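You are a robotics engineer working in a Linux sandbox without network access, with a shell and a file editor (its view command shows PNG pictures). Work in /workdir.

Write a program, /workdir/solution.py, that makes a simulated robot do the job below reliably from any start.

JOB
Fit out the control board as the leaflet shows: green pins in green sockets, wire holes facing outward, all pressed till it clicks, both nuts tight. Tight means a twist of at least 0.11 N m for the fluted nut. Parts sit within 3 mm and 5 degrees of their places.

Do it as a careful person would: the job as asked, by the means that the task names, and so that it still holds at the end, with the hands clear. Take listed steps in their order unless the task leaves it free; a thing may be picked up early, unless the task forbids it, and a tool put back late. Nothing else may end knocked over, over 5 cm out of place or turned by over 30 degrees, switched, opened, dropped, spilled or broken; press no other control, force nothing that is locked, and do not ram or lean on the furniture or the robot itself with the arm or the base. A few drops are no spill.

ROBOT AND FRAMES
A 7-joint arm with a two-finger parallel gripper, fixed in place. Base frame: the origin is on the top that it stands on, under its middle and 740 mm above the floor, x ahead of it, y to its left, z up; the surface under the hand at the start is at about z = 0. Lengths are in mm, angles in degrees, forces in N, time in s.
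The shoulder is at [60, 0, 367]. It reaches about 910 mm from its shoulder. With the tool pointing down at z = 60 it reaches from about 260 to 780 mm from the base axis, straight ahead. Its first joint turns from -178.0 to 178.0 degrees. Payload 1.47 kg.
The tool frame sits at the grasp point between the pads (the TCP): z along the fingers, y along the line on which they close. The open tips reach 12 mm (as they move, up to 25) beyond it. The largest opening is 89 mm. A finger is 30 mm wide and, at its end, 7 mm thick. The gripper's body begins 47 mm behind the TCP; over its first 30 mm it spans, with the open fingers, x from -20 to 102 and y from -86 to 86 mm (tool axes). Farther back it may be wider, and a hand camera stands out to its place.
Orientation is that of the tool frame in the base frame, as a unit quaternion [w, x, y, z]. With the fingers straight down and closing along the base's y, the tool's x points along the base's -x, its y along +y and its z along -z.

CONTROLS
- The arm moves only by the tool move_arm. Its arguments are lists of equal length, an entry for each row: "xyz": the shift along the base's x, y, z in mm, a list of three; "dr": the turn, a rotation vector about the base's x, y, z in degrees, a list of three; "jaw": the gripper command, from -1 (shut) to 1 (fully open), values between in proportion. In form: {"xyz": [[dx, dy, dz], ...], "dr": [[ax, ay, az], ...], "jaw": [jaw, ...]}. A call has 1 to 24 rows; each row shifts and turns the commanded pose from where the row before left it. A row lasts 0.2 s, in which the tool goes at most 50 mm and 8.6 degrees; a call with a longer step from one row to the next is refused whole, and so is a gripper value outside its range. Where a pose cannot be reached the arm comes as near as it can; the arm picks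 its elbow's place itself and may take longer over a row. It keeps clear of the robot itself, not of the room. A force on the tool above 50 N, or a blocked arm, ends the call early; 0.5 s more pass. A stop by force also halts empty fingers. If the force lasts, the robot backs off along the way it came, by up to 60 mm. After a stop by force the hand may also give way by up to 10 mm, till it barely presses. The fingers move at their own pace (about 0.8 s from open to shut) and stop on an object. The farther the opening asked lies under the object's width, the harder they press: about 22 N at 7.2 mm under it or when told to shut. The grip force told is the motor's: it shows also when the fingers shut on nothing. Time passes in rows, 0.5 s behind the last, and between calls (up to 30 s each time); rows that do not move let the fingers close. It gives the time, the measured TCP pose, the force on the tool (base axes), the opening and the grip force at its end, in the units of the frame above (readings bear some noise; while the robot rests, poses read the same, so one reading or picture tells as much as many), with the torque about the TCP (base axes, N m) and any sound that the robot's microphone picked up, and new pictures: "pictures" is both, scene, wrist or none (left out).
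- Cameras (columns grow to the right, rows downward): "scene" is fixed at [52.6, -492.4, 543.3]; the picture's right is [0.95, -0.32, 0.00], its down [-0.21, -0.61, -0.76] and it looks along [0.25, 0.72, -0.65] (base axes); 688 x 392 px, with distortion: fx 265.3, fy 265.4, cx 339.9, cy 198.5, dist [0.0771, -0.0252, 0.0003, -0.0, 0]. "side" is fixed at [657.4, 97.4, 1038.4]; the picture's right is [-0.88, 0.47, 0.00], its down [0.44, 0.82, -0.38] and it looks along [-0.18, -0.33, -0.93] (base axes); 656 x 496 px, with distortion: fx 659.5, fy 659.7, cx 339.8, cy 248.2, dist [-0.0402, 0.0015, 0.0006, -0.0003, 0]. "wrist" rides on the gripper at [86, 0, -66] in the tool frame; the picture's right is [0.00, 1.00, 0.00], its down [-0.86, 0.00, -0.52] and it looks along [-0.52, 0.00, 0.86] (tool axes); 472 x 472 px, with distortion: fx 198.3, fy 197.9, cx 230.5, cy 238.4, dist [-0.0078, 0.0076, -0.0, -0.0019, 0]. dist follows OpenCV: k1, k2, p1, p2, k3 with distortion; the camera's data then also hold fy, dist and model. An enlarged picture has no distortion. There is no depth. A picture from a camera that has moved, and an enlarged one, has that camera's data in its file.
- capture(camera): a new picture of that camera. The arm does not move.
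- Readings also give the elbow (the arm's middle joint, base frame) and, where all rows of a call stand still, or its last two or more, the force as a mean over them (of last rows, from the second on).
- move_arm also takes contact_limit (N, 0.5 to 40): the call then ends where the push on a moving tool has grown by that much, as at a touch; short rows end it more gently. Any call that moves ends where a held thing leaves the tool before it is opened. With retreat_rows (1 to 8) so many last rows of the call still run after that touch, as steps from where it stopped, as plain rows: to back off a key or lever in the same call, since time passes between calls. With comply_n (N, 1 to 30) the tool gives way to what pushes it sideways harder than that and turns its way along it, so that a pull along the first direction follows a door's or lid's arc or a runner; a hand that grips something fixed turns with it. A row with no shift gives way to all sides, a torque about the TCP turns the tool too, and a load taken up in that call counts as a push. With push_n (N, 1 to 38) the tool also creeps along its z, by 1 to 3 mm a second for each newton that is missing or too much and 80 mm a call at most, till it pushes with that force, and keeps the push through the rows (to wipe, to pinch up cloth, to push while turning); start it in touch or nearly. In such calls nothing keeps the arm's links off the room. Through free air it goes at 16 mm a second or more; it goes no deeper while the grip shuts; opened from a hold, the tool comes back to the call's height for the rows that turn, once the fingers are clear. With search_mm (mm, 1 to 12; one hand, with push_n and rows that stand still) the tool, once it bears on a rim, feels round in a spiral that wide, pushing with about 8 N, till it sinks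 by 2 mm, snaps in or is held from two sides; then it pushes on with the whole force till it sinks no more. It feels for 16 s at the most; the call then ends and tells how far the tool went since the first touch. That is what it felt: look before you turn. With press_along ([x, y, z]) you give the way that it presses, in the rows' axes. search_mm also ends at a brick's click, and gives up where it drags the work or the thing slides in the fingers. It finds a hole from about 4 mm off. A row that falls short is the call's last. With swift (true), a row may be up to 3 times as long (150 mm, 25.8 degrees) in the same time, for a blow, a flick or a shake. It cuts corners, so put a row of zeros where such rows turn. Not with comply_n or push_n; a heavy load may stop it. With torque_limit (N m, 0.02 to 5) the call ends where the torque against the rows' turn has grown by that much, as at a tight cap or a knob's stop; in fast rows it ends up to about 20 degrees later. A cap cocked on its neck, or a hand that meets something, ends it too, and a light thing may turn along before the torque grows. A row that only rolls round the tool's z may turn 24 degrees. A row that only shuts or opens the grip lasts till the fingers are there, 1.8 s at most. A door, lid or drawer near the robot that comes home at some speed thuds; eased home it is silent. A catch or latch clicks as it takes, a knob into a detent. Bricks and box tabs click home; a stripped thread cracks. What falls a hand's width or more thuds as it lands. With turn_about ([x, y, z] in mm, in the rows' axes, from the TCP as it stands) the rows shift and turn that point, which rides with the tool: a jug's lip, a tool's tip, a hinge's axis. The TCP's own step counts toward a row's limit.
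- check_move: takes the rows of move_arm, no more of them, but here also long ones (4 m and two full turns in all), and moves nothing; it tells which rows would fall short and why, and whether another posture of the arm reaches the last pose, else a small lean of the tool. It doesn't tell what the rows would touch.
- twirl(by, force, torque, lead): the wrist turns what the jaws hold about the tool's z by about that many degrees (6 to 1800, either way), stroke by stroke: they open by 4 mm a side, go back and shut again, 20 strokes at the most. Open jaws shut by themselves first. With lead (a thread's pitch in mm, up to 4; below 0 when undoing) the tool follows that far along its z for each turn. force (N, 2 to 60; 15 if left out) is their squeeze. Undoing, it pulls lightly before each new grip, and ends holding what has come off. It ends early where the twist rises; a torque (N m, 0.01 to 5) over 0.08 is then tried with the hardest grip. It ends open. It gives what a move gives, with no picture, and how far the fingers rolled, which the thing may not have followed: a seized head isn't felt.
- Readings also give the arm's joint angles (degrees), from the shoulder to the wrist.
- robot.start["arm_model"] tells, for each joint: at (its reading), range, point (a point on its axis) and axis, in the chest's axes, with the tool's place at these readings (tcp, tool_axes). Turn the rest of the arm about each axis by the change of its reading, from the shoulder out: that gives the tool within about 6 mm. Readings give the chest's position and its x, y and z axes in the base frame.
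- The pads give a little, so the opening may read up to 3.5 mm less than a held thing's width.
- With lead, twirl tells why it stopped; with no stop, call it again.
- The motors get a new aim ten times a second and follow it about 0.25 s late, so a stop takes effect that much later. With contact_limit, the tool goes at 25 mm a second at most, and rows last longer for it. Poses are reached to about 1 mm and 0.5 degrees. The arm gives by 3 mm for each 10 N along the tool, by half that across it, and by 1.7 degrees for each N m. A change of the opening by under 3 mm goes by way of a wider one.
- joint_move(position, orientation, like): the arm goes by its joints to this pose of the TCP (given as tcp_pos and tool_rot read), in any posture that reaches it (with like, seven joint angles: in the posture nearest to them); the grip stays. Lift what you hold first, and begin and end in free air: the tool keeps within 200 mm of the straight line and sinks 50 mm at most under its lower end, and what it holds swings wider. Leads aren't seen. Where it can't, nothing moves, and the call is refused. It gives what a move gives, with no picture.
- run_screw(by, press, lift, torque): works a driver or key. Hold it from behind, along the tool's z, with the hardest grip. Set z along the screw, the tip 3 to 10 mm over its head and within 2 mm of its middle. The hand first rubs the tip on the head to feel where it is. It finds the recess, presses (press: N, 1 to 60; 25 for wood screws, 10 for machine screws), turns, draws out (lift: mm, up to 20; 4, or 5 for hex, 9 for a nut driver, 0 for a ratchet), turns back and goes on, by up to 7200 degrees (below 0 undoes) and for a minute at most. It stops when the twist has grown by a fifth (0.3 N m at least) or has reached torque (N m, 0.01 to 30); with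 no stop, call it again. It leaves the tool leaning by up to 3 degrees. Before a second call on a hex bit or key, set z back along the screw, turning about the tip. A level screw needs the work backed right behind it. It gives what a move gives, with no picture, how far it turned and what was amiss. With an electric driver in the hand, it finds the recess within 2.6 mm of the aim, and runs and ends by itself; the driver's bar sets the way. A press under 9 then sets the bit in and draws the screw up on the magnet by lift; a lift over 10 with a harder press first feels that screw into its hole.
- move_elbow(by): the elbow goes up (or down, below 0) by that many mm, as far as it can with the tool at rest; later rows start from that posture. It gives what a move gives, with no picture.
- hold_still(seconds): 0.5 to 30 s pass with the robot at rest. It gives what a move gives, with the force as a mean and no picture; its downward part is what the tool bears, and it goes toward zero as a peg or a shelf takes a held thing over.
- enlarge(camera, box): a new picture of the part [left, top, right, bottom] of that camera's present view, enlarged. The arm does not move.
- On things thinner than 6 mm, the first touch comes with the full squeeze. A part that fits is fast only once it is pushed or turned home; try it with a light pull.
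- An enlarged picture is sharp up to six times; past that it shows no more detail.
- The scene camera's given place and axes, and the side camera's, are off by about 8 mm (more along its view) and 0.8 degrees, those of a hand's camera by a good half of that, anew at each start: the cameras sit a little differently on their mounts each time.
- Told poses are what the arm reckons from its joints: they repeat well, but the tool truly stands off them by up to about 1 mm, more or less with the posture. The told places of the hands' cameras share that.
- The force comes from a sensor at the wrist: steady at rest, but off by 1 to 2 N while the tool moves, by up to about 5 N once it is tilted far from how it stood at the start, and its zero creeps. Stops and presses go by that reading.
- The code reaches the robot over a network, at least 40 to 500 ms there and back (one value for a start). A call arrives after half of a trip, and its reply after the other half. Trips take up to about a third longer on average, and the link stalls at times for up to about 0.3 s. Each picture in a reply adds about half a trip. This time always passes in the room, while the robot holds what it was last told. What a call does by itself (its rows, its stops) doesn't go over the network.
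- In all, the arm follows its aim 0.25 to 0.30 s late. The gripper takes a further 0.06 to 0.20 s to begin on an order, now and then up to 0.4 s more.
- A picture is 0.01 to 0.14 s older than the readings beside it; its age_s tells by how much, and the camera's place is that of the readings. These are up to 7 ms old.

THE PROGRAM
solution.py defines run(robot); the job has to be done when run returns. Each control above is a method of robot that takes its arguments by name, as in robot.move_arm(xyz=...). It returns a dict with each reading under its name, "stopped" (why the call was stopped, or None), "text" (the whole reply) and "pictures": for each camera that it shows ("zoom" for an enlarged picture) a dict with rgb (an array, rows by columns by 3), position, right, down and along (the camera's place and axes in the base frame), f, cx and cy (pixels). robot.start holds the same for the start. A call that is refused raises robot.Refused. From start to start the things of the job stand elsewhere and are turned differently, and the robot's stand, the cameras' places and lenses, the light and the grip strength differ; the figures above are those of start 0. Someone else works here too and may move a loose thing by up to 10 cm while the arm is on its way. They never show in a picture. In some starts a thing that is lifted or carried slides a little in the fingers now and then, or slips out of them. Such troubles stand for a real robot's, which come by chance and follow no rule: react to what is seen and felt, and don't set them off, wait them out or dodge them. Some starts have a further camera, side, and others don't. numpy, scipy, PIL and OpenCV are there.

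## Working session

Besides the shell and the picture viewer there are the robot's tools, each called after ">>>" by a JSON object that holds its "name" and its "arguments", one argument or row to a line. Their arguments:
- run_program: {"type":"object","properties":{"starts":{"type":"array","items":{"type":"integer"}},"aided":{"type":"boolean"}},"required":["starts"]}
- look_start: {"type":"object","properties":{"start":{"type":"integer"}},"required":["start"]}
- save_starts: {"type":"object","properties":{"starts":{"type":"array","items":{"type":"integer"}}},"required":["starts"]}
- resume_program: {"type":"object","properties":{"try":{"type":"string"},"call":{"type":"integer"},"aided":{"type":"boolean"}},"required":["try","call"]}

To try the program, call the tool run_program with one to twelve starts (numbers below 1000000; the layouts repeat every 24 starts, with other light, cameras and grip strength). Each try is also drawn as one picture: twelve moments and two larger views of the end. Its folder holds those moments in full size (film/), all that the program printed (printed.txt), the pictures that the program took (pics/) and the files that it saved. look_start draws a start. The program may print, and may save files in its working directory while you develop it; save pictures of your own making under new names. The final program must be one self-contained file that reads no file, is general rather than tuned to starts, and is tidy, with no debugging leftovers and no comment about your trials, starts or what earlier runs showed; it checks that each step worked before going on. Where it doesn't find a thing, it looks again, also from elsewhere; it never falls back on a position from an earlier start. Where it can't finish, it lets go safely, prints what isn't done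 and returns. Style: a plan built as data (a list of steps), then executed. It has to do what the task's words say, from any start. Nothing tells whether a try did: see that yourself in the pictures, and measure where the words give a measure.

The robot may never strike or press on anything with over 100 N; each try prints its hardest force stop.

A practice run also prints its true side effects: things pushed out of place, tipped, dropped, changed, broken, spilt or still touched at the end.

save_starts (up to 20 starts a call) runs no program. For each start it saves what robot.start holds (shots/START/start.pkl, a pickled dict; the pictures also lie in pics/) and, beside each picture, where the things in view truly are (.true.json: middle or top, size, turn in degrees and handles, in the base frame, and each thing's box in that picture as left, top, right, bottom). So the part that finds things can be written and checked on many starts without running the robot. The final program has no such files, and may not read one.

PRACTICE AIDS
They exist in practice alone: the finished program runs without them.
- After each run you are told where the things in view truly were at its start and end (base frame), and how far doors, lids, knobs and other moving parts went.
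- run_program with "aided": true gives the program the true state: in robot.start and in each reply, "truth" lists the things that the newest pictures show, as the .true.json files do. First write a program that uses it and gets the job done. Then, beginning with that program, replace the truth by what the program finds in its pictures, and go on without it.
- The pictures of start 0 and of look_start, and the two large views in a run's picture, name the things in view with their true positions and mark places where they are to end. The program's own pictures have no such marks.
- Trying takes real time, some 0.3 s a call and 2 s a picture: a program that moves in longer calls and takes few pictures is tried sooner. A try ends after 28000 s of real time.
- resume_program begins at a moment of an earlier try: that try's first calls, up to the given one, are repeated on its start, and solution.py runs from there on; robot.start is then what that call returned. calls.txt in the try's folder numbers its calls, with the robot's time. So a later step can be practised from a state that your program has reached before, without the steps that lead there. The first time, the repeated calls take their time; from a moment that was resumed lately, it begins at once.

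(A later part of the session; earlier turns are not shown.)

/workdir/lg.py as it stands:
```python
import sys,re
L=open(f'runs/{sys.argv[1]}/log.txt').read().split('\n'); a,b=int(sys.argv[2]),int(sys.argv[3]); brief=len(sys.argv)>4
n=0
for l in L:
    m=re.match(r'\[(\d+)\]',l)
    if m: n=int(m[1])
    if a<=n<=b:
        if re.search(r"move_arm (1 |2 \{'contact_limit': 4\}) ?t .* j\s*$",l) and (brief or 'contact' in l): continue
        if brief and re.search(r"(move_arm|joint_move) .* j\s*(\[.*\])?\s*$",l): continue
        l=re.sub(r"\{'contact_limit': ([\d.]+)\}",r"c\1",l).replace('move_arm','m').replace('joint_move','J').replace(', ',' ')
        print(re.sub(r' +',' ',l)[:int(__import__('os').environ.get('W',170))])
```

```bash
cd /workdir && ls && wc -l src/*.py && W=170 python3 lg.py 034_start12 342 2000 b | head -150
```

```text
__pycache__
ba.py
build.py
collect.py
data
dev.py
e1.py
e2.py
e3.py
e4.py
ed.py
lg.py
lib.py
log.txt
m.jpg
m.png
mech.py
mont.py
o1.txt
o2.txt
ortho.py
pics
pm.py
rp.py
runs
shim.py
shots
solution.py
src
start0
steps.txt
t_a.py
t_ask.py
t_ask2.py
t_ask3.py
t_ask4.py
t_b.py
t_board.py
t_board2.py
t_br.py
t_cal.py
t_cal2.py
t_col.py
t_err.py
t_find.py
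t_ins.py
t_k.py
t_load.py
t_map.py
t_marks.py
t_near.py
t_near2.py
t_plan.py
t_rel.py
t_rel2.py
t_rest.py
t_rough.py
t_seat.py
t_slide.py
t_stat.py
t_steps.py
t_stereo.py
t_survey.py
t_sv.py
t_walls.py
t_world.py
t_x.py
t_y.py
tmp
    74 src/a_geom.py
    29 src/b_colour.py
    69 src/b_shape.py
   121 src/c_models.py
   157 src/d_vision.py
   212 src/dx_find.py
   157 src/e_arm.py
    84 src/f_eye.py
   110 src/g_kinds.py
   281 src/h_room.py
   351 src/i_scout.py
   278 src/j_hand.py
   312 src/k_fit.py
    49 src/l_plan.py
  2284 total
[342] DROPPED first nut hover at [540.86 128.04 151.34]
[342] !! check_hold TROUBLE the fluted nut has slipped out of the fingers
[342] !! line_up TROUBLE the fluted nut has slipped out of the fingers
[342] !! attempt TROUBLE the fluted nut has slipped out of the fingers
[346] sight BOARD d [ 0.31 -0.47 -0.02] [-0.08 -0.02 -0.01] q 0.80 a 0.69
[350] askew NUT at [560.96 96.12 31.76] tilt 92 q 0.33 a 0.43 8.7s TRUE tall spacer d [-18.96 31.88 0.24] yaw -19.0 tilt 0
[350] -- likenesses fluted nut [array([561. 96. 32.])] 12s
[354] search NUT 3 at [548.27 87.06 10.89] yaw 47 tilt 90 q 0.23 a 0.54 0.8s
[354] askew NUT at [546.48 83.37 17. ] tilt 99 q 0.00 a 0.60 10.8s TRUE axis driver d [-22.48 25.63 12. ] yaw -133.0 tilt 0
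[354] -- examine False TRUE tall spacer d [-18.96 31.88 0.24] yaw -19.0 tilt 0 17s
[358] -- leads fluted nut [array([537. 102. 22.]) array([521. 85. 22.]) array([460. 113. 21.]) array([477. 16. 12.])] 1s
[362] search NUT 3 at [538.71 90.27 6.03] yaw 6 tilt 180 q 0.08 a 0.58 0.6s
[362] askew NUT at [553.46 93.49 25.24] tilt 76 q 0.00 a 0.42 11.2s TRUE axis driver d [-29.46 15.51 3.76] yaw -133.0 tilt 0
[362] -- examine False TRUE axis driver d [-12.82 6.54 7.41] yaw -133.0 tilt 0 15s
[366] search NUT 3 at [532.67 84.1 6.02] yaw -75 tilt 180 q 0.06 a 0.55 0.6s
[366] askew NUT at [522.72 83.92 51.29] tilt 104 q 0.00 a 0.10 12.5s TRUE axis driver d [ 1.28 25.08 -22.29] yaw -133.0 tilt 0
[366] -- examine False TRUE axis driver d [ 3.44 23.68 7.49] yaw -133.0 tilt 0 18s
[370] search NUT 3 at [463.56 112.47 10.89] yaw 20 tilt 90 q 0.17 a 0.41 0.8s
[370] askew NUT at [467.96 115.88 26.51] tilt 92 q 0.00 a 0.02 9.6s TRUE axis driver d [56.04 -6.88 2.49] yaw -133.0 tilt 0
[370] -- examine False TRUE fan bracket d [ 28.3 -44.28 32.8 ] yaw 47.0 tilt 0 16s
[374] search NUT 3 at [470.59 27.22 10.88] yaw -132 tilt 90 q 0.03 a 0.38 0.7s
[374] askew NUT at [473.22 30.7 28.86] tilt 97 q 0.00 a 0.24 15.4s TRUE extruder driver d [-22.22 -0.7 0.14] yaw -133.0 tilt 0
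[374] -- examine False TRUE extruder driver d [-25.79 14.45 17.48] yaw -133.0 tilt 0 23s
[378] -- leads fluted nut [array([533. 102. 22.]) array([519. 90. 22.]) array([514. 84. 22.]) array([478. 57. 22.])] 1s
[382] search NUT 3 at [477.21 62.36 6.03] yaw -63 tilt 180 q 0.00 a -1.00 0.4s
[382] askew NUT at [486.29 64.45 33.79] tilt 95 q 0.00 a 0.29 13.9s TRUE control board d [ 8.71 -2.45 -2.79] yaw -133.0 tilt 0
[382] -- examine False TRUE control board d [17.04 4.95 9.44] yaw -133.0 tilt 0 17s
[385] -- leads fluted nut [array([536. 104. 22.]) array([521. 83. 22.])] 1s
[388] -- leads fluted nut [array([230. -62. 5.]) array([479. 136. 23.])] 1s
[392] search NUT 3 at [240.19 -67.28 10.87] yaw -32 tilt 90 q 0.16 a 0.02 0.8s
[392] -- examine False TRUE flat fuse d [ -7.2 -74.11 -1.72] yaw -151.0 tilt 90 4s
[398] search NUT 3 at [486.44 133.82 10.89] yaw -155 tilt 90 q 0.10 a 0.00 0.8s
[398] askew NUT at [470. 144.04 26.88] tilt 99 q 0.00 a -0.24 9.6s TRUE axis driver d [-29. 51.96 -15.88] yaw -164.0 tilt 0
[398] -- examine False TRUE axis driver d [ 44.62 -27.16 6.4 ] yaw -133.0 tilt 0 15s
[401] -- leads fluted nut [array([865. 257. 6.]) array([533. 583. 6.])] 1s
[405] search NUT 3 at [869.15 251.85 10.89] yaw 164 tilt 90 q 0.07 a -0.33 0.4s
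[405] -- examine False TRUE radio module d [-92.31 29.08 0.51] yaw 157.0 tilt 0 4s
[411] search NUT 3 at [528.38 586.39 10.87] yaw -54 tilt 90 q 0.57 a 0.65 0.8s
[411] -- examine True TRUE fluted nut d [-5.24 3.76 4.61] yaw 127.0 tilt 90 7s
[411] -- seek fluted nut True 181s
[411] -- recover 185s
[411] -- standing_in False 0s
[411] -- choose first nut: at [250.53 103.86 6.02] lean 15/15 w 20.7 cost 0.8 STAGE 1s
[415] sight NUT d [-1.36 0.42 0. ] [-0. 0. -0.06] q 0.72 a 0.72
[415] search NUT 1 at [249.13 104.26 6.16] yaw -106 tilt 0 q 0.73 a 0.72 0.3s
[415] sight NUT d [-0.24 -0.17 1.04] [-0.06 0.25 0.05] q 0.74 a 0.71
[415] -- look_again TRUE flat fuse d [116.83 30.72 -3.02] yaw 55.0 tilt 90 1s
[417] sight NUT d [-0.17 0.02 0. ] [ 0. 0. -0.14] q 0.79 a 0.45
[417] -- look_again TRUE flat fuse d [116.99 30.7 -3.02] yaw 55.0 tilt 90 1s
[421] m 8 c2.5 t 849.4 [243.9 99.5 28.1] F [0.2 -0.3 0.6] w 27.5 0.1 j stopped in row 7: TOUCH 
[424] sight NUT d [-0.32 -0.53 -0. ] [ 0. -0. 0.] q 0.70 a 0.66
[424] -- close_on vs plan [-0.51 -0.22 -0.81 0. -0.02 -0. ] marks 360 z 0.2 TRUE flat fuse d [117.09 31.32 -2.76] yaw 55.0 tilt 90 6s
[429] slide [0. 0. 0.] pitch 0.0 gain 0.000 n 360 0.1s
[429] -- check_hold TRUE terminal block d [ 9.69 -108.26 -81.82] yaw 108.0 tilt 0 1s
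[432] m 15 c2.5 t 876.3 [468.1 329.1 28.2] F [-0.1 -0.5 0.8] w 20.8 22.8 j stopped in row 11: TOUCH 
[436] sight NUT d [-0.04 0.17 0. ] [-0. 0. 0.75] q 0.72 a 0.62
[436] search NUT 1 at [473.92 333.15 6.15] yaw -179 tilt 0 q 0.72 a 0.62 0.3s
[436] sight NUT d [-0.22 -0.12 0.83] [0.02 0.17 0.19] q 0.74 a 0.61
[436] -- look_again TRUE terminal block d [ 24.04 -98.17 5.97] yaw 108.0 tilt 0 1s
[436] -- set_down 17s
[436] -- choose first nut: at [473.96 333.17 6.03] lean 0/0 w 20.7 cost 0.5 0s
[440] sight NUT d [-0.37 -0.16 0. ] [-0. -0. 0.] q 0.76 a 0.64
[440] search NUT 1 at [473.57 332.99 6.09] yaw 73 tilt 0 q 0.77 a 0.64 0.3s
[440] sight NUT d [-0.19 -0.15 0.56] [ 0.05 -0.3 -0.13] q 0.77 a 0.64
[440] -- look_again TRUE terminal block d [ 24.41 -98.01 5.97] yaw 108.0 tilt 0 1s
[442] sight NUT d [0.22 0.21 0. ] [-0. 0. 0.07] q 0.81 a 0.53
[442] -- look_again TRUE terminal block d [ 24.2 -98.21 5.97] yaw 108.0 tilt 0 1s
[446] m 8 c2.5 t 900.1 [474.0 332.7 25.1] F [0.0 -0.7 0.8] w 27.5 0.0 j stopped in row 8: TOUCH 
[449] sight NUT d [ 0.13 -0.26 -0. ] [-0. 0. 0.01] q 0.77 a 0.66
[449] -- close_on vs plan [-0.33 -0.28 -0.58 0. 0.06 -0.01] marks 364 z 0.2 TRUE terminal block d [ 23.92 -98.16 6.3 ] yaw 108.0 tilt 0 6s
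[454] slide [0. 0. 0.] pitch 0.0 gain 0.000 n 364 0.1s
[454] -- check_hold TRUE tall spacer d [ 0.61 0.35 -119.05] yaw -19.0 tilt 0 1s
[455] sight BOARD d [ 0.12 -0.45 0. ] [-0.03 0. 0.03] q 0.76 a 0.71
[457] slide [0. 0. 0.] pitch 0.0 gain 0.000 n 364 0.1s
[457] -- check_hold TRUE tall spacer d [ 0.66 0.13 -42.79] yaw -19.0 tilt 0 1s
[458] sight BOARD d [-0.08 0.07 0. ] [-0.02 -0.02 0.02] q 0.79 a 0.68
[459] -- line_up home 81.0 8s
[460] m 12 c3 t 922.3 [541.5 127.3 85.9] F [0.1 0.2 -0.7] w 20.8 22.4 j stopped in row 6: TOUCH 
[468] sight BOARD d [ 0.06 0.42 -0. ] [-0.05 0.03 0.21] q 0.60 a 0.53
[469] sight NUT d [-0.23 -0.24 4.1 ] [ 0.13 -0.11 2.35] q 0.73 a 0.18
[469] sight NUT d [-0.37 -0.27 3.75] [ 0.08 -0.07 -2.03] q 0.51 a 0.17
[469] sight NUT d [-0.37 -0.21 3.76] [ 0.14 -0.12 0.08] q 0.40 a 0.16
[469] sight NUT d [ 0.06 -0.15 0.75] [ 0.12 -0.05 2.42] q 0.75 a 0.18
[469] sight NUT d [ 0.1 -0.18 0.84] [-0.28 0.02 -6.9 ] q 0.69 a 0.18
[469] sight NUT d [ 0.04 -0.12 0.83] [0.08 0.28 0.39] q 0.43 a 0.16
[469] -- gap_seen 4.8 TRUE tall spacer d [ 0.5 0.5 -29.19] yaw -19.0 tilt 0 3s
[474] twirl {'by': 1300 'force': 15 'torque': 0.15 'lead': 0.8} t 1011.5 [541.4 127.2 83.3] F [-0.2 -0.8 0.0] w 31.7 0.1 j {'fingers rolled': 1100.0 'strokes': 7} 
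[480] sight BOARD d [-0.19 -0.64 -0. ] [-0.04 0.01 -0.14] q 0.73 a 0.75
[481] sight NUT d [0.12 0.13 1.9 ] [ 0.06 -0.18 -0.27] q 0.38 a 0.59
[481] sight NUT d [0.06 0.08 1.95] [-0.28 -0.09 7.74] q 0.71 a 0.65
[481] sight NUT d [0.03 0.11 1.98] [ 0.03 -0.09 -2.13] q 0.76 a 0.65
[481] sight NUT d [-0.28 0.12 -1.21] [ 0.08 -0.33 -0.39] q 0.40 a 0.58
[481] sight NUT d [-0.34 0.06 -1.15] [-0.34 -0.16 6.33] q 0.65 a 0.64
[481] sight NUT d [-0.24 0.11 -1.42] [ 0.06 -0.18 -2.07] q 0.77 a 0.65
[481] -- gap_seen 2.6 TRUE tall spacer d [ 0.55 1.28 -29.22] yaw -19.0 tilt 0 3s
[484] twirl {'by': 1300 'force': 15 'torque': 0.15 'lead': 0.8} t 1092.9 [541.3 127.4 83.2] F [0.0 -0.6 0.1] w 31.7 0.0 j the twist at the wrist rose to the torque asked 
[487] sight BOARD d [-0.21 0.64 0.01] [0.01 0.01 0.07] q 0.71 a 0.69
[488] sight NUT d [0.02 0.22 0.24] [0.09 0.28 7.15] q 0.68 a 0.49
[488] sight NUT d [0.01 0.19 0.1 ] [-0.02 -0.05 -2.63] q 0.73 a 0.49
[488] sight NUT d [0.01 0.17 0.18] [-0.2 0.14 -0.44] q 0.37 a 0.44
[488] sight NUT d [ 0.3 0.45 -2.98] [0.04 0.36 6.8 ] q 0.67 a 0.48
[488] sight NUT d [ 0.23 0.37 -3.27] [-0.08 0. -2.71] q 0.74 a 0.49
[488] sight NUT d [ 0.3 0.41 -2.99] [-0.29 0.24 -0.7 ] q 0.39 a 0.44
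[488] -- gap_seen 0.7 TRUE tall spacer d [ 0.86 0.62 -29.29] yaw -19.0 tilt 0 3s
[488] -- attempt DONE first nut 204s
[488] -- standing_in False 0s
[488] -- choose second nut: at [528.38 586.39 10.87] lean 30/None w 18.5 cost -0.1 ROUGH 10s
[492] sight NUT d [ 0.02 -0.66 0. ] [ 0. 0. -0.7] q 0.51 a 0.66
[492] search NUT 3 at [528.42 585.69 10.9 ] yaw -55 tilt 90 q 0.50 a 0.66 0.6s
[492] sight NUT d [ 0.22 0.46 -0.26] [5.7 3.9 2.12] q 0.74 a 0.67
[492] -- look_again TRUE fluted nut d [-0.62 0.81 0.39] yaw 127.0 tilt 90 1s
[494] sight NUT d [-0.78 -0.16 0.21] [0.18 0.65 0.37] q 0.74 a 0.46
[494] -- look_again TRUE fluted nut d [0.16 0.97 0.18] yaw 127.0 tilt 90 1s
[499] !! close_on TROUBLE the fingers did not close on the fluted nut as planned
[499] !! attempt TROUBLE the fingers did not close on the fluted nut as planned
[505] sight BOARD d [-0.07 0.16 -0.1 ] [-0.09 -0.03 0.02] q 0.80 a 0.69
[505] -- recover 6s
[505] -- standing_in False 0s
[505] -- choose second nut: at [527.84 586.03 10.82] lean 63/None w 21.0 cost 1.2 ROUGH 12s
[509] sight NUT d [2.22 2.07 0.07] [1.1 3.82 0.02] q 0.52 a 0.69
[509] search NUT 3 at [529.83 588.71 10.91] yaw -48 tilt 90 q 0.40 a 0.67 0.7s
[509] sight NUT d [-0.05 0.67 -0.42] [7.31 4.14 2.04] q 0.72 a 0.70
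[509] -- look_again TRUE fluted nut d [-0.01 0.23 -0.47] yaw 127.0 tilt 88 2s
[509] -- choose second nut: at [530.01 588.77 10.47] lean 30/None w 23.4 cost -1.4 ROUGH 14s
[515] sight NUT d [ 0.33 -0.22 -0.04] [0.86 0.74 0.49] q 0.75 a 0.70
[515] search NUT 1 at [534.22 595.85 6.07] yaw 147 tilt 0 q 0.16 a 0.43 0.3s
[515] sight NUT d [ 0.08 0.13 -0.11] [0.13 0.12 0.07] q 0.75 a 0.70
[515] -- look_again TRUE fluted nut d [-0.34 0.45 -0.43] yaw 127.0 tilt 88 1s
[517] sight NUT d [-0.74 -0.64 0.29] [-0.81 0.86 0.62] q 0.69 a 0.53
[517] -- look_again TRUE fluted nut d [ 0.39 1.09 -0.72] yaw 127.0 tilt 88 1s
[518] m 6 c4 t 1195.9 [519.6 569.4 48.0] F [-0.2 -0.9 0.7] w 29.1 0.1 j stopped in row 4: TOUCH 
[518] !! close_on TROUBLE the hand was stopped: stopped in row 4: the force on the tool changed by as much as was asked; the commanded pose now lies on the row's line as 
[518] !! attempt TROUBLE the hand was stopped: stopped in row 4: the force on the tool changed by as much as was asked; the commanded pose now lies on the row's line as f
[526] sight BOARD d [ 0.06 0.08 -0.13] [-0.08 -0.03 0.02] q 0.80 a 0.69
[526] -- recover 7s
[526] -- standing_in False 0s
[526] -- choose second nut: at [529.61 587.91 10.72] lean 38/None w 18.8 cost 0.2 ROUGH 17s
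[530] sight NUT d [-0.01 -0.18 -0.04] [ 0.35 -0.47 -0.43] q 0.74 a 0.65
[530] search NUT 1 at [532.4 592.22 6.01] yaw 154 tilt 0 q 0.17 a 0.42 0.3s
[530] sight NUT d [ 0.42 0.56 -0.45] [ 0.29 -0.46 -0.17] q 0.75 a 0.65
[530] -- look_again TRUE fluted nut d [ 0.4 1.26 -0.68] yaw 127.0 tilt 88 1s
[532] sight NUT d [-0.16 -0.07 -0.04] [ 0.2 -0.06 -0.29] q 0.74 a 0.62
[532] -- look_again TRUE fluted nut d [ 0.56 1.33 -0.64] yaw 127.0 tilt 88 1s
[533] m 7 c4 t 1241.2 [528.7 563.3 50.6] F [-0.1 -0.9 1.2] w 24.3 0.0 j stopped in row 5: TOUCH 
[533] !! close_on TROUBLE the hand was stopped: stopped in row 5: the force on the tool changed by as much as was asked; the commanded pose now lies on the row's line as 
[533] !! attempt TROUBLE the hand was stopped: stopped in row 5: the force on the tool changed by as much as was asked; the commanded pose now lies on the row's line as f
[539] sight BOARD d [-0.04 0.11 0.05] [-0.08 -0.03 -0.04] q 0.80 a 0.69
[539] -- recover 6s
[539] -- standing_in False 0s
[539] -- choose second nut: at [529.44 587.67 10.64] lean 30/None w 20.8 cost -0.3 ROUGH 9s
```

```bash
cd /workdir && cat src/k_fit.py src/l_plan.py
```

```text
# ---------------------------------------------------------------- fitting parts

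TIGHT, THREAD_PITCH, STROKE, NUT_WIDTH = 0.15, 0.8, 160, 20.7
SEARCH_RADII, SLOT_STEPS = (1.5, 2, 3), (0, 1.2, -1.2, 0)
SNUG, ROUGHLY_HOME, TRIES = 1.0, 2.5, 20


class Step:
    """A part to be fitted.

    seat: its pose on the board. rise: how far above that it first meets its socket or stud.
    put: brings the held part there. fasten: makes it fast once it stands there, if it needs that.
    """

    def __init__(self, name, kind, seat, rise, put, fasten=None):
        self.name, self.kind, self.seat, self.rise, self.put, self.fasten = name, kind, seat, rise, put, fasten


class Fitter(Hand):
    """Carries out the steps of the plan, and tries again where one goes wrong."""

    def check_place(self, step, slack):
        self.check_board((self.room.board @ step.seat)[:3, 3] + step.rise * UP, max(55, step.kind.body.radius + 10), slack)

    def line_up(self, step, seat):
        """Brings the held part to just above its place; gives the height of the TCP when it is home."""
        hold, room = self.hold, self.room
        for gap, slack, tries in ((7, 5, 1), (3, 2, 6)):
            self.check_room(room.board @ seat)
            self.check_place(step, slack)
            self.feel_way(hold.tool_for(room.board @ shift(z=step.rise + gap) @ seat), tries)
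        return hold.tool_for(room.board @ seat)[2, 3]

    def height_left(self, seat, slack):
        """How far the held part still is above its seat; endlessly far if it has gone aside by more than the slack."""
        if not self.arm.clicked:
            self.arm.wait()
        if self.arm.clicked:
            return 0.0
        self.check_hold()
        offset = (inv(self.room.board @ seat) @ self.arm.pose @ self.hold.pose)[:3, 3]
        return max(offset[2], 0.0) if norm(offset[:2]) < slack else np.inf

    def lift_off(self, step, home):
        """Takes the held part off its socket or stud again; False if it sticks."""
        return not self.arm.move(shift(z=home + step.rise + 12 - self.arm.pose[2, 3]) @ self.arm.pose, pace=2, contact_limit=8)

    def lower_in(self, step, seat, force, bite=2, slack=3.5, must_click=False):
        """Lowers the held part into its socket or onto its stud, at least by the bite, and lets go.

        Where it lands on the rim it is pushed, then made to feel round, then lined up anew.
        One that must click, and gets all the way down without, has gone beside its socket.
        """
        arm, rim = self.arm, step.rise - bite
        self.hover(self.hold.tool_for(self.room.board @ seat))
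        for radius in SEARCH_RADII:
            home = self.line_up(step, seat)
            self.lower(home - 5, force)
            if rim < self.height_left(seat, slack) < np.inf:
                self.push(force)
                if rim < self.height_left(seat, slack) < np.inf:
                    self.push(force, search_mm=radius)
                if not arm.clicked:
                    self.lower(home - 5, force / 2)
                if not arm.clicked:
                    self.check_place(step, 6)
            if must_click and not arm.clicked:
                self.push(force + 5)
            left = self.height_left(seat, slack)
            if arm.clicked or left < rim and (not must_click or radius == SEARCH_RADII[-1] and left > 1.2):
                return self.let_go(self.room.board @ shift(z=left) @ seat)
            if not self.lift_off(step, home):
                break
        raise Trouble("the part found no way in")

    def slot_in(self, step, seat):
        """Lowers a fuse's blades into their slot and lets go; where they meet the rim, it is tried a little to either side."""
        self.hover(self.hold.tool_for(self.room.board @ seat))
        for aside in SLOT_STEPS:
            home = self.line_up(step, shift(x=aside) @ seat)
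            self.lower(home - 5, 4)
            if self.height_left(seat, 3) < step.rise - 0.4 and not self.arm.clicked:
                self.push(8)
            left = self.height_left(seat, 3)
            if self.arm.clicked or 1.5 < left < step.rise - 1.4:
                return self.let_go(self.room.board @ shift(z=left) @ seat)
            if not self.lift_off(step, home):
                break
        raise Trouble("the fuse found no way in")

    def click_on(self, step, seat):
        self.lower_in(step, seat, 9, must_click=True)

    def push_on(self, step, seat):
        self.lower_in(step, seat, 14, must_click=True)

    def plug_in(self, step, seat):
        self.lower_in(step, seat, 9)

    def slip_on(self, step, seat):
        self.lower_in(step, seat, 5, bite=10, slack=7)

    def press_home(self, step, thing):
        """Presses on the part's top with the fingertips, unless it has clicked already."""
        arm, body = self.arm, step.kind.body
        if arm.clicked:
            return
        opening = max(0.0, 2 * body.high[:2].min() - 16)
        thing.pose = self.room.board @ step.seat
        tops = [shift(z=body.high[2] + tip_reach(opening)) @ turn(z=yaw) @ TOOL_DOWN for yaw in (0, 180, 25, -25, 155, -155)]
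        top = next((top for top in tops if self.has_room(shift(z=3) @ thing.pose @ top, opening, opening)), None)
        if top is None:
            raise Trouble("there is no room to press the part")
        arm.grip(opening)
        self.hover(thing.pose @ top)
        self.check_board(thing.pose[:3, 3], 55, 3)
        tool = self.room.board @ step.seat @ top
        for force in (14, 24):
            self.feel_way(shift(z=step.rise + 3) @ tool, tries=3)
            self.lower(tool[2, 3] - 3 - 0.3 * force, force)
            if arm.clicked:
                break
        self.draw_back()
        if not (thing.has_clicked or "snap" in arm.sounds):
            raise Trouble("the part did not click home")

    def has_turning_room(self, tool):
        sweep = [turned_about(tool[:3, 3], z=-yaw) @ tool for yaw in range(-10, STROKE + 20, 20)]
        return self.room.posture(*sweep) is not None and all(self.has_room(pose, NUT_WIDTH + 10, NUT_WIDTH + 12) for pose in sweep)

    def turned_for_strokes(self, step, tool):
        """The nut's seat, turned so that the tool (a pose in the nut's frame) has room for whole strokes from there."""
        seats = [step.seat @ turn(z=yaw) for yaw in range(0, 360, 15)]
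        seats.sort(key=lambda seat: norm(six_of(inv(self.arm.pose) @ self.room.board @ seat @ tool)[3:]))
        seat = next((seat for seat in seats if self.has_turning_room(self.room.board @ shift(z=2) @ seat @ tool)), None)
        if seat is None:
            raise Trouble("there is no room to turn the nut")
        return seat

    def start_thread(self, step, _):
        """Sets the held nut on its stud and gives it a first turn under a light push."""
        arm, hold = self.arm, self.hold
        seat = self.turned_for_strokes(step, inv(hold.pose))
        self.hover(hold.tool_for(self.room.board @ seat))
        self.lower(self.line_up(step, seat), 3)
        if not self.is_holding():
            raise Trouble("the nut has slipped out of the fingers")
        place = self.room.board @ shift(z=step.rise - 1) @ seat
        arm.rows(np.zeros((20, 3)), [[0, 0, -STROKE / 20]] * 20, push_n=4, turn_about=((place - arm.pose)[:3, 3] * [1, 1, 0]).tolist())
        self.let_go(place @ turn(z=-STROKE))

    def tighten(self, step, thing):
        """Runs the nut down its stud till the twist has risen to what is asked."""
        grip = shift(z=4.5 + tip_reach(NUT_WIDTH)) @ TOOL_DOWN
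        for _ in range(4):
            seat = self.turned_for_strokes(step, grip)
            self.arm.grip(NUT_WIDTH + 10)
            self.hover(self.room.board @ seat @ grip)
            self.gap_seen(step, thing)
            self.feel_way(shift(z=15) @ self.room.board @ seat @ grip)
            self.feel_way(self.room.board @ seat @ grip, tries=3)
            tight = self.arm.twirl(1300, TIGHT, THREAD_PITCH)
            self.draw_back()
            if tight:
                return
        raise Trouble("the nut did not get tight")

    def gap_seen(self, step, thing):
        """How far above or beside its place the part's top is seen to be."""
        room, body = self.room, step.kind.body
        self.check_board((room.board @ step.seat)[:3, 3], max(55, body.radius + 10), 5)
        seat = room.board @ step.seat
        view, others = self.look_at(body, seat), self.scene(thing)
        guesses = product((0, 4), (0, 12, 24)) if step.kind is NUT else [(0, 0)]
        best = max((sight(body, seat @ shift(z=height) @ turn(z=yaw), view, [0.5, 0.5, 2, 1, 1, 3], others) for height, yaw in guesses),
                   key=Sighting.merit)
        if best.merit() < (0.35 if thing.has_clicked else 0.65):
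            raise Trouble("the part is not seen in its place")
        gap = (best.pose - seat) @ [0, 0, body.high[2], 1]
        return max(gap[2], norm(gap[:2]))

    def standing_in(self, step):
        """The loose part that is seen to stand in the step's place, unless it has been tried enough to make it fast."""
        room, body = self.room, step.kind.body
        for thing in [thing for thing in room.loose if thing.kind is step.kind and thing.tries < 2]:
            if norm((thing.middle() - (room.board @ step.seat)[:3, 3])[:2]) < 8 and self.scout.look_down_on(thing.middle(), 60, 220):
                self.check_board(thing.middle(), 70, 5)
                self.look_again(thing, 4)
                offsets = [six_of(inv(room.board @ step.seat @ alike) @ thing.pose) for alike in step.kind.symmetries]
                aside, tilt = (3, 15) if thing.has_clicked else (1.6, 8)
                if any(norm(offset[:2]) < aside and norm(offset[3:5]) < tilt and abs(offset[5]) < 20 for offset in offsets):
                    return thing
        return None

    def choose(self, step):
        """The part to take for a step, and how; one that lies on the board comes first."""
        room = self.room
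        if all(thing.kind is not step.kind for thing in room.loose):
            if not any(self.scout.seek(step.kind, room.board[:3, 3], aside) for aside in (12, -12)):
                raise Defeat(f"no {step.kind.name} was found")
        things = [thing for thing in room.loose if thing.kind is step.kind]
        things = list(filter(room.is_on_board, things)) or things
        things.sort(key=lambda thing: abs(norm(thing.middle() - self.arm.kinematics.foot) - 500))
        for room.berth in BERTHS:
            for shunned, share, thing in product([self.shunned, ()] if self.shunned else [()], (1, 0.6), things):
                carry = None if thing.askew else Planner(room, thing, step.seat, share * step.kind.firm, shunned).first_carry()
                if carry:
                    return thing, carry
            for thing in things:
                carry = Planner(room, thing, step.seat, 0, self.shunned).rough_carry()
                if carry:
                    return thing, carry
        self.drag_clear(things[0])
        for thing in things:
            self.lose(thing)
        raise Trouble(f"the {step.kind.name} could not be gripped where it lay")

    def fetch(self, step):
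        """Takes a part to the step's place, with a new grip on the way where that is needed."""
        for _ in range(8):
            (thing, carry), board = self.choose(step), self.room.board
            if not self.pick_up(thing, carry):
                continue
            if self.heed_pops():
                raise Trouble("a fitted part has come loose")
            if carry.goal is None:
                self.lay_aside()
                self.seek_lost()
            elif carry.goal.onward:
                self.set_down(carry.goal.pose, carry.goal.rest)
            else:
                self.arm.sounds.clear()
                step.put(self, step, inv(board) @ carry.goal.pose)
                return thing
        raise Trouble("the part could not be brought into a fit grip")

    def heed_pops(self):
        """Where something was heard to come loose, the clicked parts next to the fingers count as loose again."""
        room, before = self.room, len(self.room.fitted)
        while self.arm.pops:
            fingers = KDTree(self.arm.pops.pop())
            for step in [step for step in room.fitted if step.fasten is Fitter.press_home]:
                if fingers.query(apply(room.board @ step.seat, step.kind.body.outline))[0].min() < 5:
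                    room.doubt(step)
        return len(room.fitted) < before

    def attempt(self, step):
        self.arm.sounds.clear()
        thing = self.standing_in(step) or self.fetch(step)
        thing.tries += 1
        if step.fasten:
            step.fasten(self, step, thing)
        thing.has_clicked |= "snap" in self.arm.sounds
        if self.gap_seen(step, thing) > (SNUG if thing.has_clicked and thing.tries < 2 else ROUGHLY_HOME):
            raise Trouble("the part does not sit home")
        self.room.accept(step, thing)
        self.shunned.clear()

    def look_over(self, steps):
        """Looks once more at fitted parts; one that has been pushed up or over since counts as loose again."""
        for step in steps:
            if self.scout.look_down_on((self.room.board @ step.seat)[:3, 3], 60, 200):
                thing = self.room.doubt(step)
                with suppress(Trouble):
                    if self.gap_seen(step, thing) < SNUG:
                        self.room.accept(step, thing)

    def seek_lost(self):
        while self.lost:
            thing = self.lost.pop()
            self.scout.seek(thing.kind, thing.middle() * [1, 1, 0])

    def recover(self):
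        self.free_hand()
        self.room.berth = BERTHS[0]
        self.scout.follow_board()
        self.seek_lost()

    def still_to_do(self, plan):
        self.heed_pops()
        return [step for step in plan if step not in self.room.fitted]

    def work_through(self, plan):
        failures, upset = Counter(), False
        while self.still_to_do(plan):
            step = self.still_to_do(plan)[0]
            try:
                if upset:
                    self.recover()
                self.attempt(step)
                upset = False
            except Trouble as trouble:
                print(f"{step.name}: {trouble}")
                self.shunned.append(self.aim)
                failures[step], upset = failures[step] + 1, True
                if failures[step] == TRIES:
                    raise Defeat(f"{step.name} failed {TRIES} times") from trouble

    def withdraw(self):
        """Leaves the hand empty and clear of the board."""
        for _ in range(3):
            try:
                self.free_hand()
                return self.scout.travel(self.scout.station(self.scout.bearing, DOWNWARD))
            except Trouble as trouble:
                print(f"withdrawing: {trouble}")
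                self.shunned.append(self.aim)
        if self.is_holding():
            self.lower(15, 2.5)
            self.let_go(self.arm.pose @ self.hold.pose)


# ---------------------------------------------------------------- the plan

def module(name, kind, socket, put=Fitter.click_on):
    return Step(name, kind, shift(*socket) @ shift(z=-6.1), 6.1, put, Fitter.press_home)


def plug(name, kind, socket, depth, put=Fitter.plug_in):
    return Step(name, kind, shift(*socket, POCKET_TOP - depth), depth, put, Fitter.press_home)


def on_studs(name, kind, place, height, put=Fitter.slip_on, fasten=None):
    return Step(name, kind, shift(*place, height), STUD_TOP - height, put, fasten)


BRACKET_MIDDLE, SPACER_TOP = np.mean(STUDS, axis=0), PCB_TOP + 31.8
BRACKET_TOP = SPACER_TOP + 8
PLAN = [
    module("driver in X", AXIS_DRIVER, DRIVER_SOCKETS[0]),
    module("driver in Y", AXIS_DRIVER, DRIVER_SOCKETS[1]),
    module("driver in Z", AXIS_DRIVER, DRIVER_SOCKETS[2]),
    module("driver in E0", EXTRUDER_DRIVER, DRIVER_SOCKETS[3]),
    module("driver in E1", EXTRUDER_DRIVER, DRIVER_SOCKETS[4]),
    plug("terminal block in IN", GREEN_TERMINAL, TERMINAL_SOCKETS[0], 8),
    plug("terminal block in BED", GREEN_TERMINAL, TERMINAL_SOCKETS[1], 8),
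    plug("terminal block in HOT", ORANGE_TERMINAL, TERMINAL_SOCKETS[2], 8),
    plug("fuse in 15A", BLUE_FUSE, FUSE_SOCKETS[0], 6.7, Fitter.slot_in),
    plug("fuse in 10A", RED_FUSE, FUSE_SOCKETS[1], 6.7, Fitter.slot_in),
    module("radio module", RADIO, RADIO_SOCKET, Fitter.push_on),
    on_studs("first spacer", SPACER, STUDS[0], PCB_TOP),
    on_studs("second spacer", SPACER, STUDS[1], PCB_TOP),
    on_studs("fan bracket", BRACKET, BRACKET_MIDDLE, SPACER_TOP),
    on_studs("first nut", NUT, STUDS[0], BRACKET_TOP, Fitter.start_thread, Fitter.tighten),
    on_studs("second nut", NUT, STUDS[1], BRACKET_TOP, Fitter.start_thread, Fitter.tighten),
    Step("fan", FAN, shift(*BRACKET_MIDDLE, BRACKET_TOP), 5, Fitter.click_on, Fitter.press_home),
]


def run(robot):
    fitter = Fitter(robot)
    try:
        fitter.scout.survey([step.kind for step in PLAN])
        fitter.work_through(PLAN)
        fitter.look_over([step for step in PLAN if step.put in (Fitter.plug_in, Fitter.slot_in)])
        fitter.work_through(PLAN)
    except (Trouble, Defeat) as trouble:
        print(f"Stopped: {trouble}.")
    fitter.withdraw()
    undone = [step.name for step in fitter.still_to_do(PLAN)]
    print("Not done: " + ", ".join(undone) if undone else "The board is fitted out.")
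```

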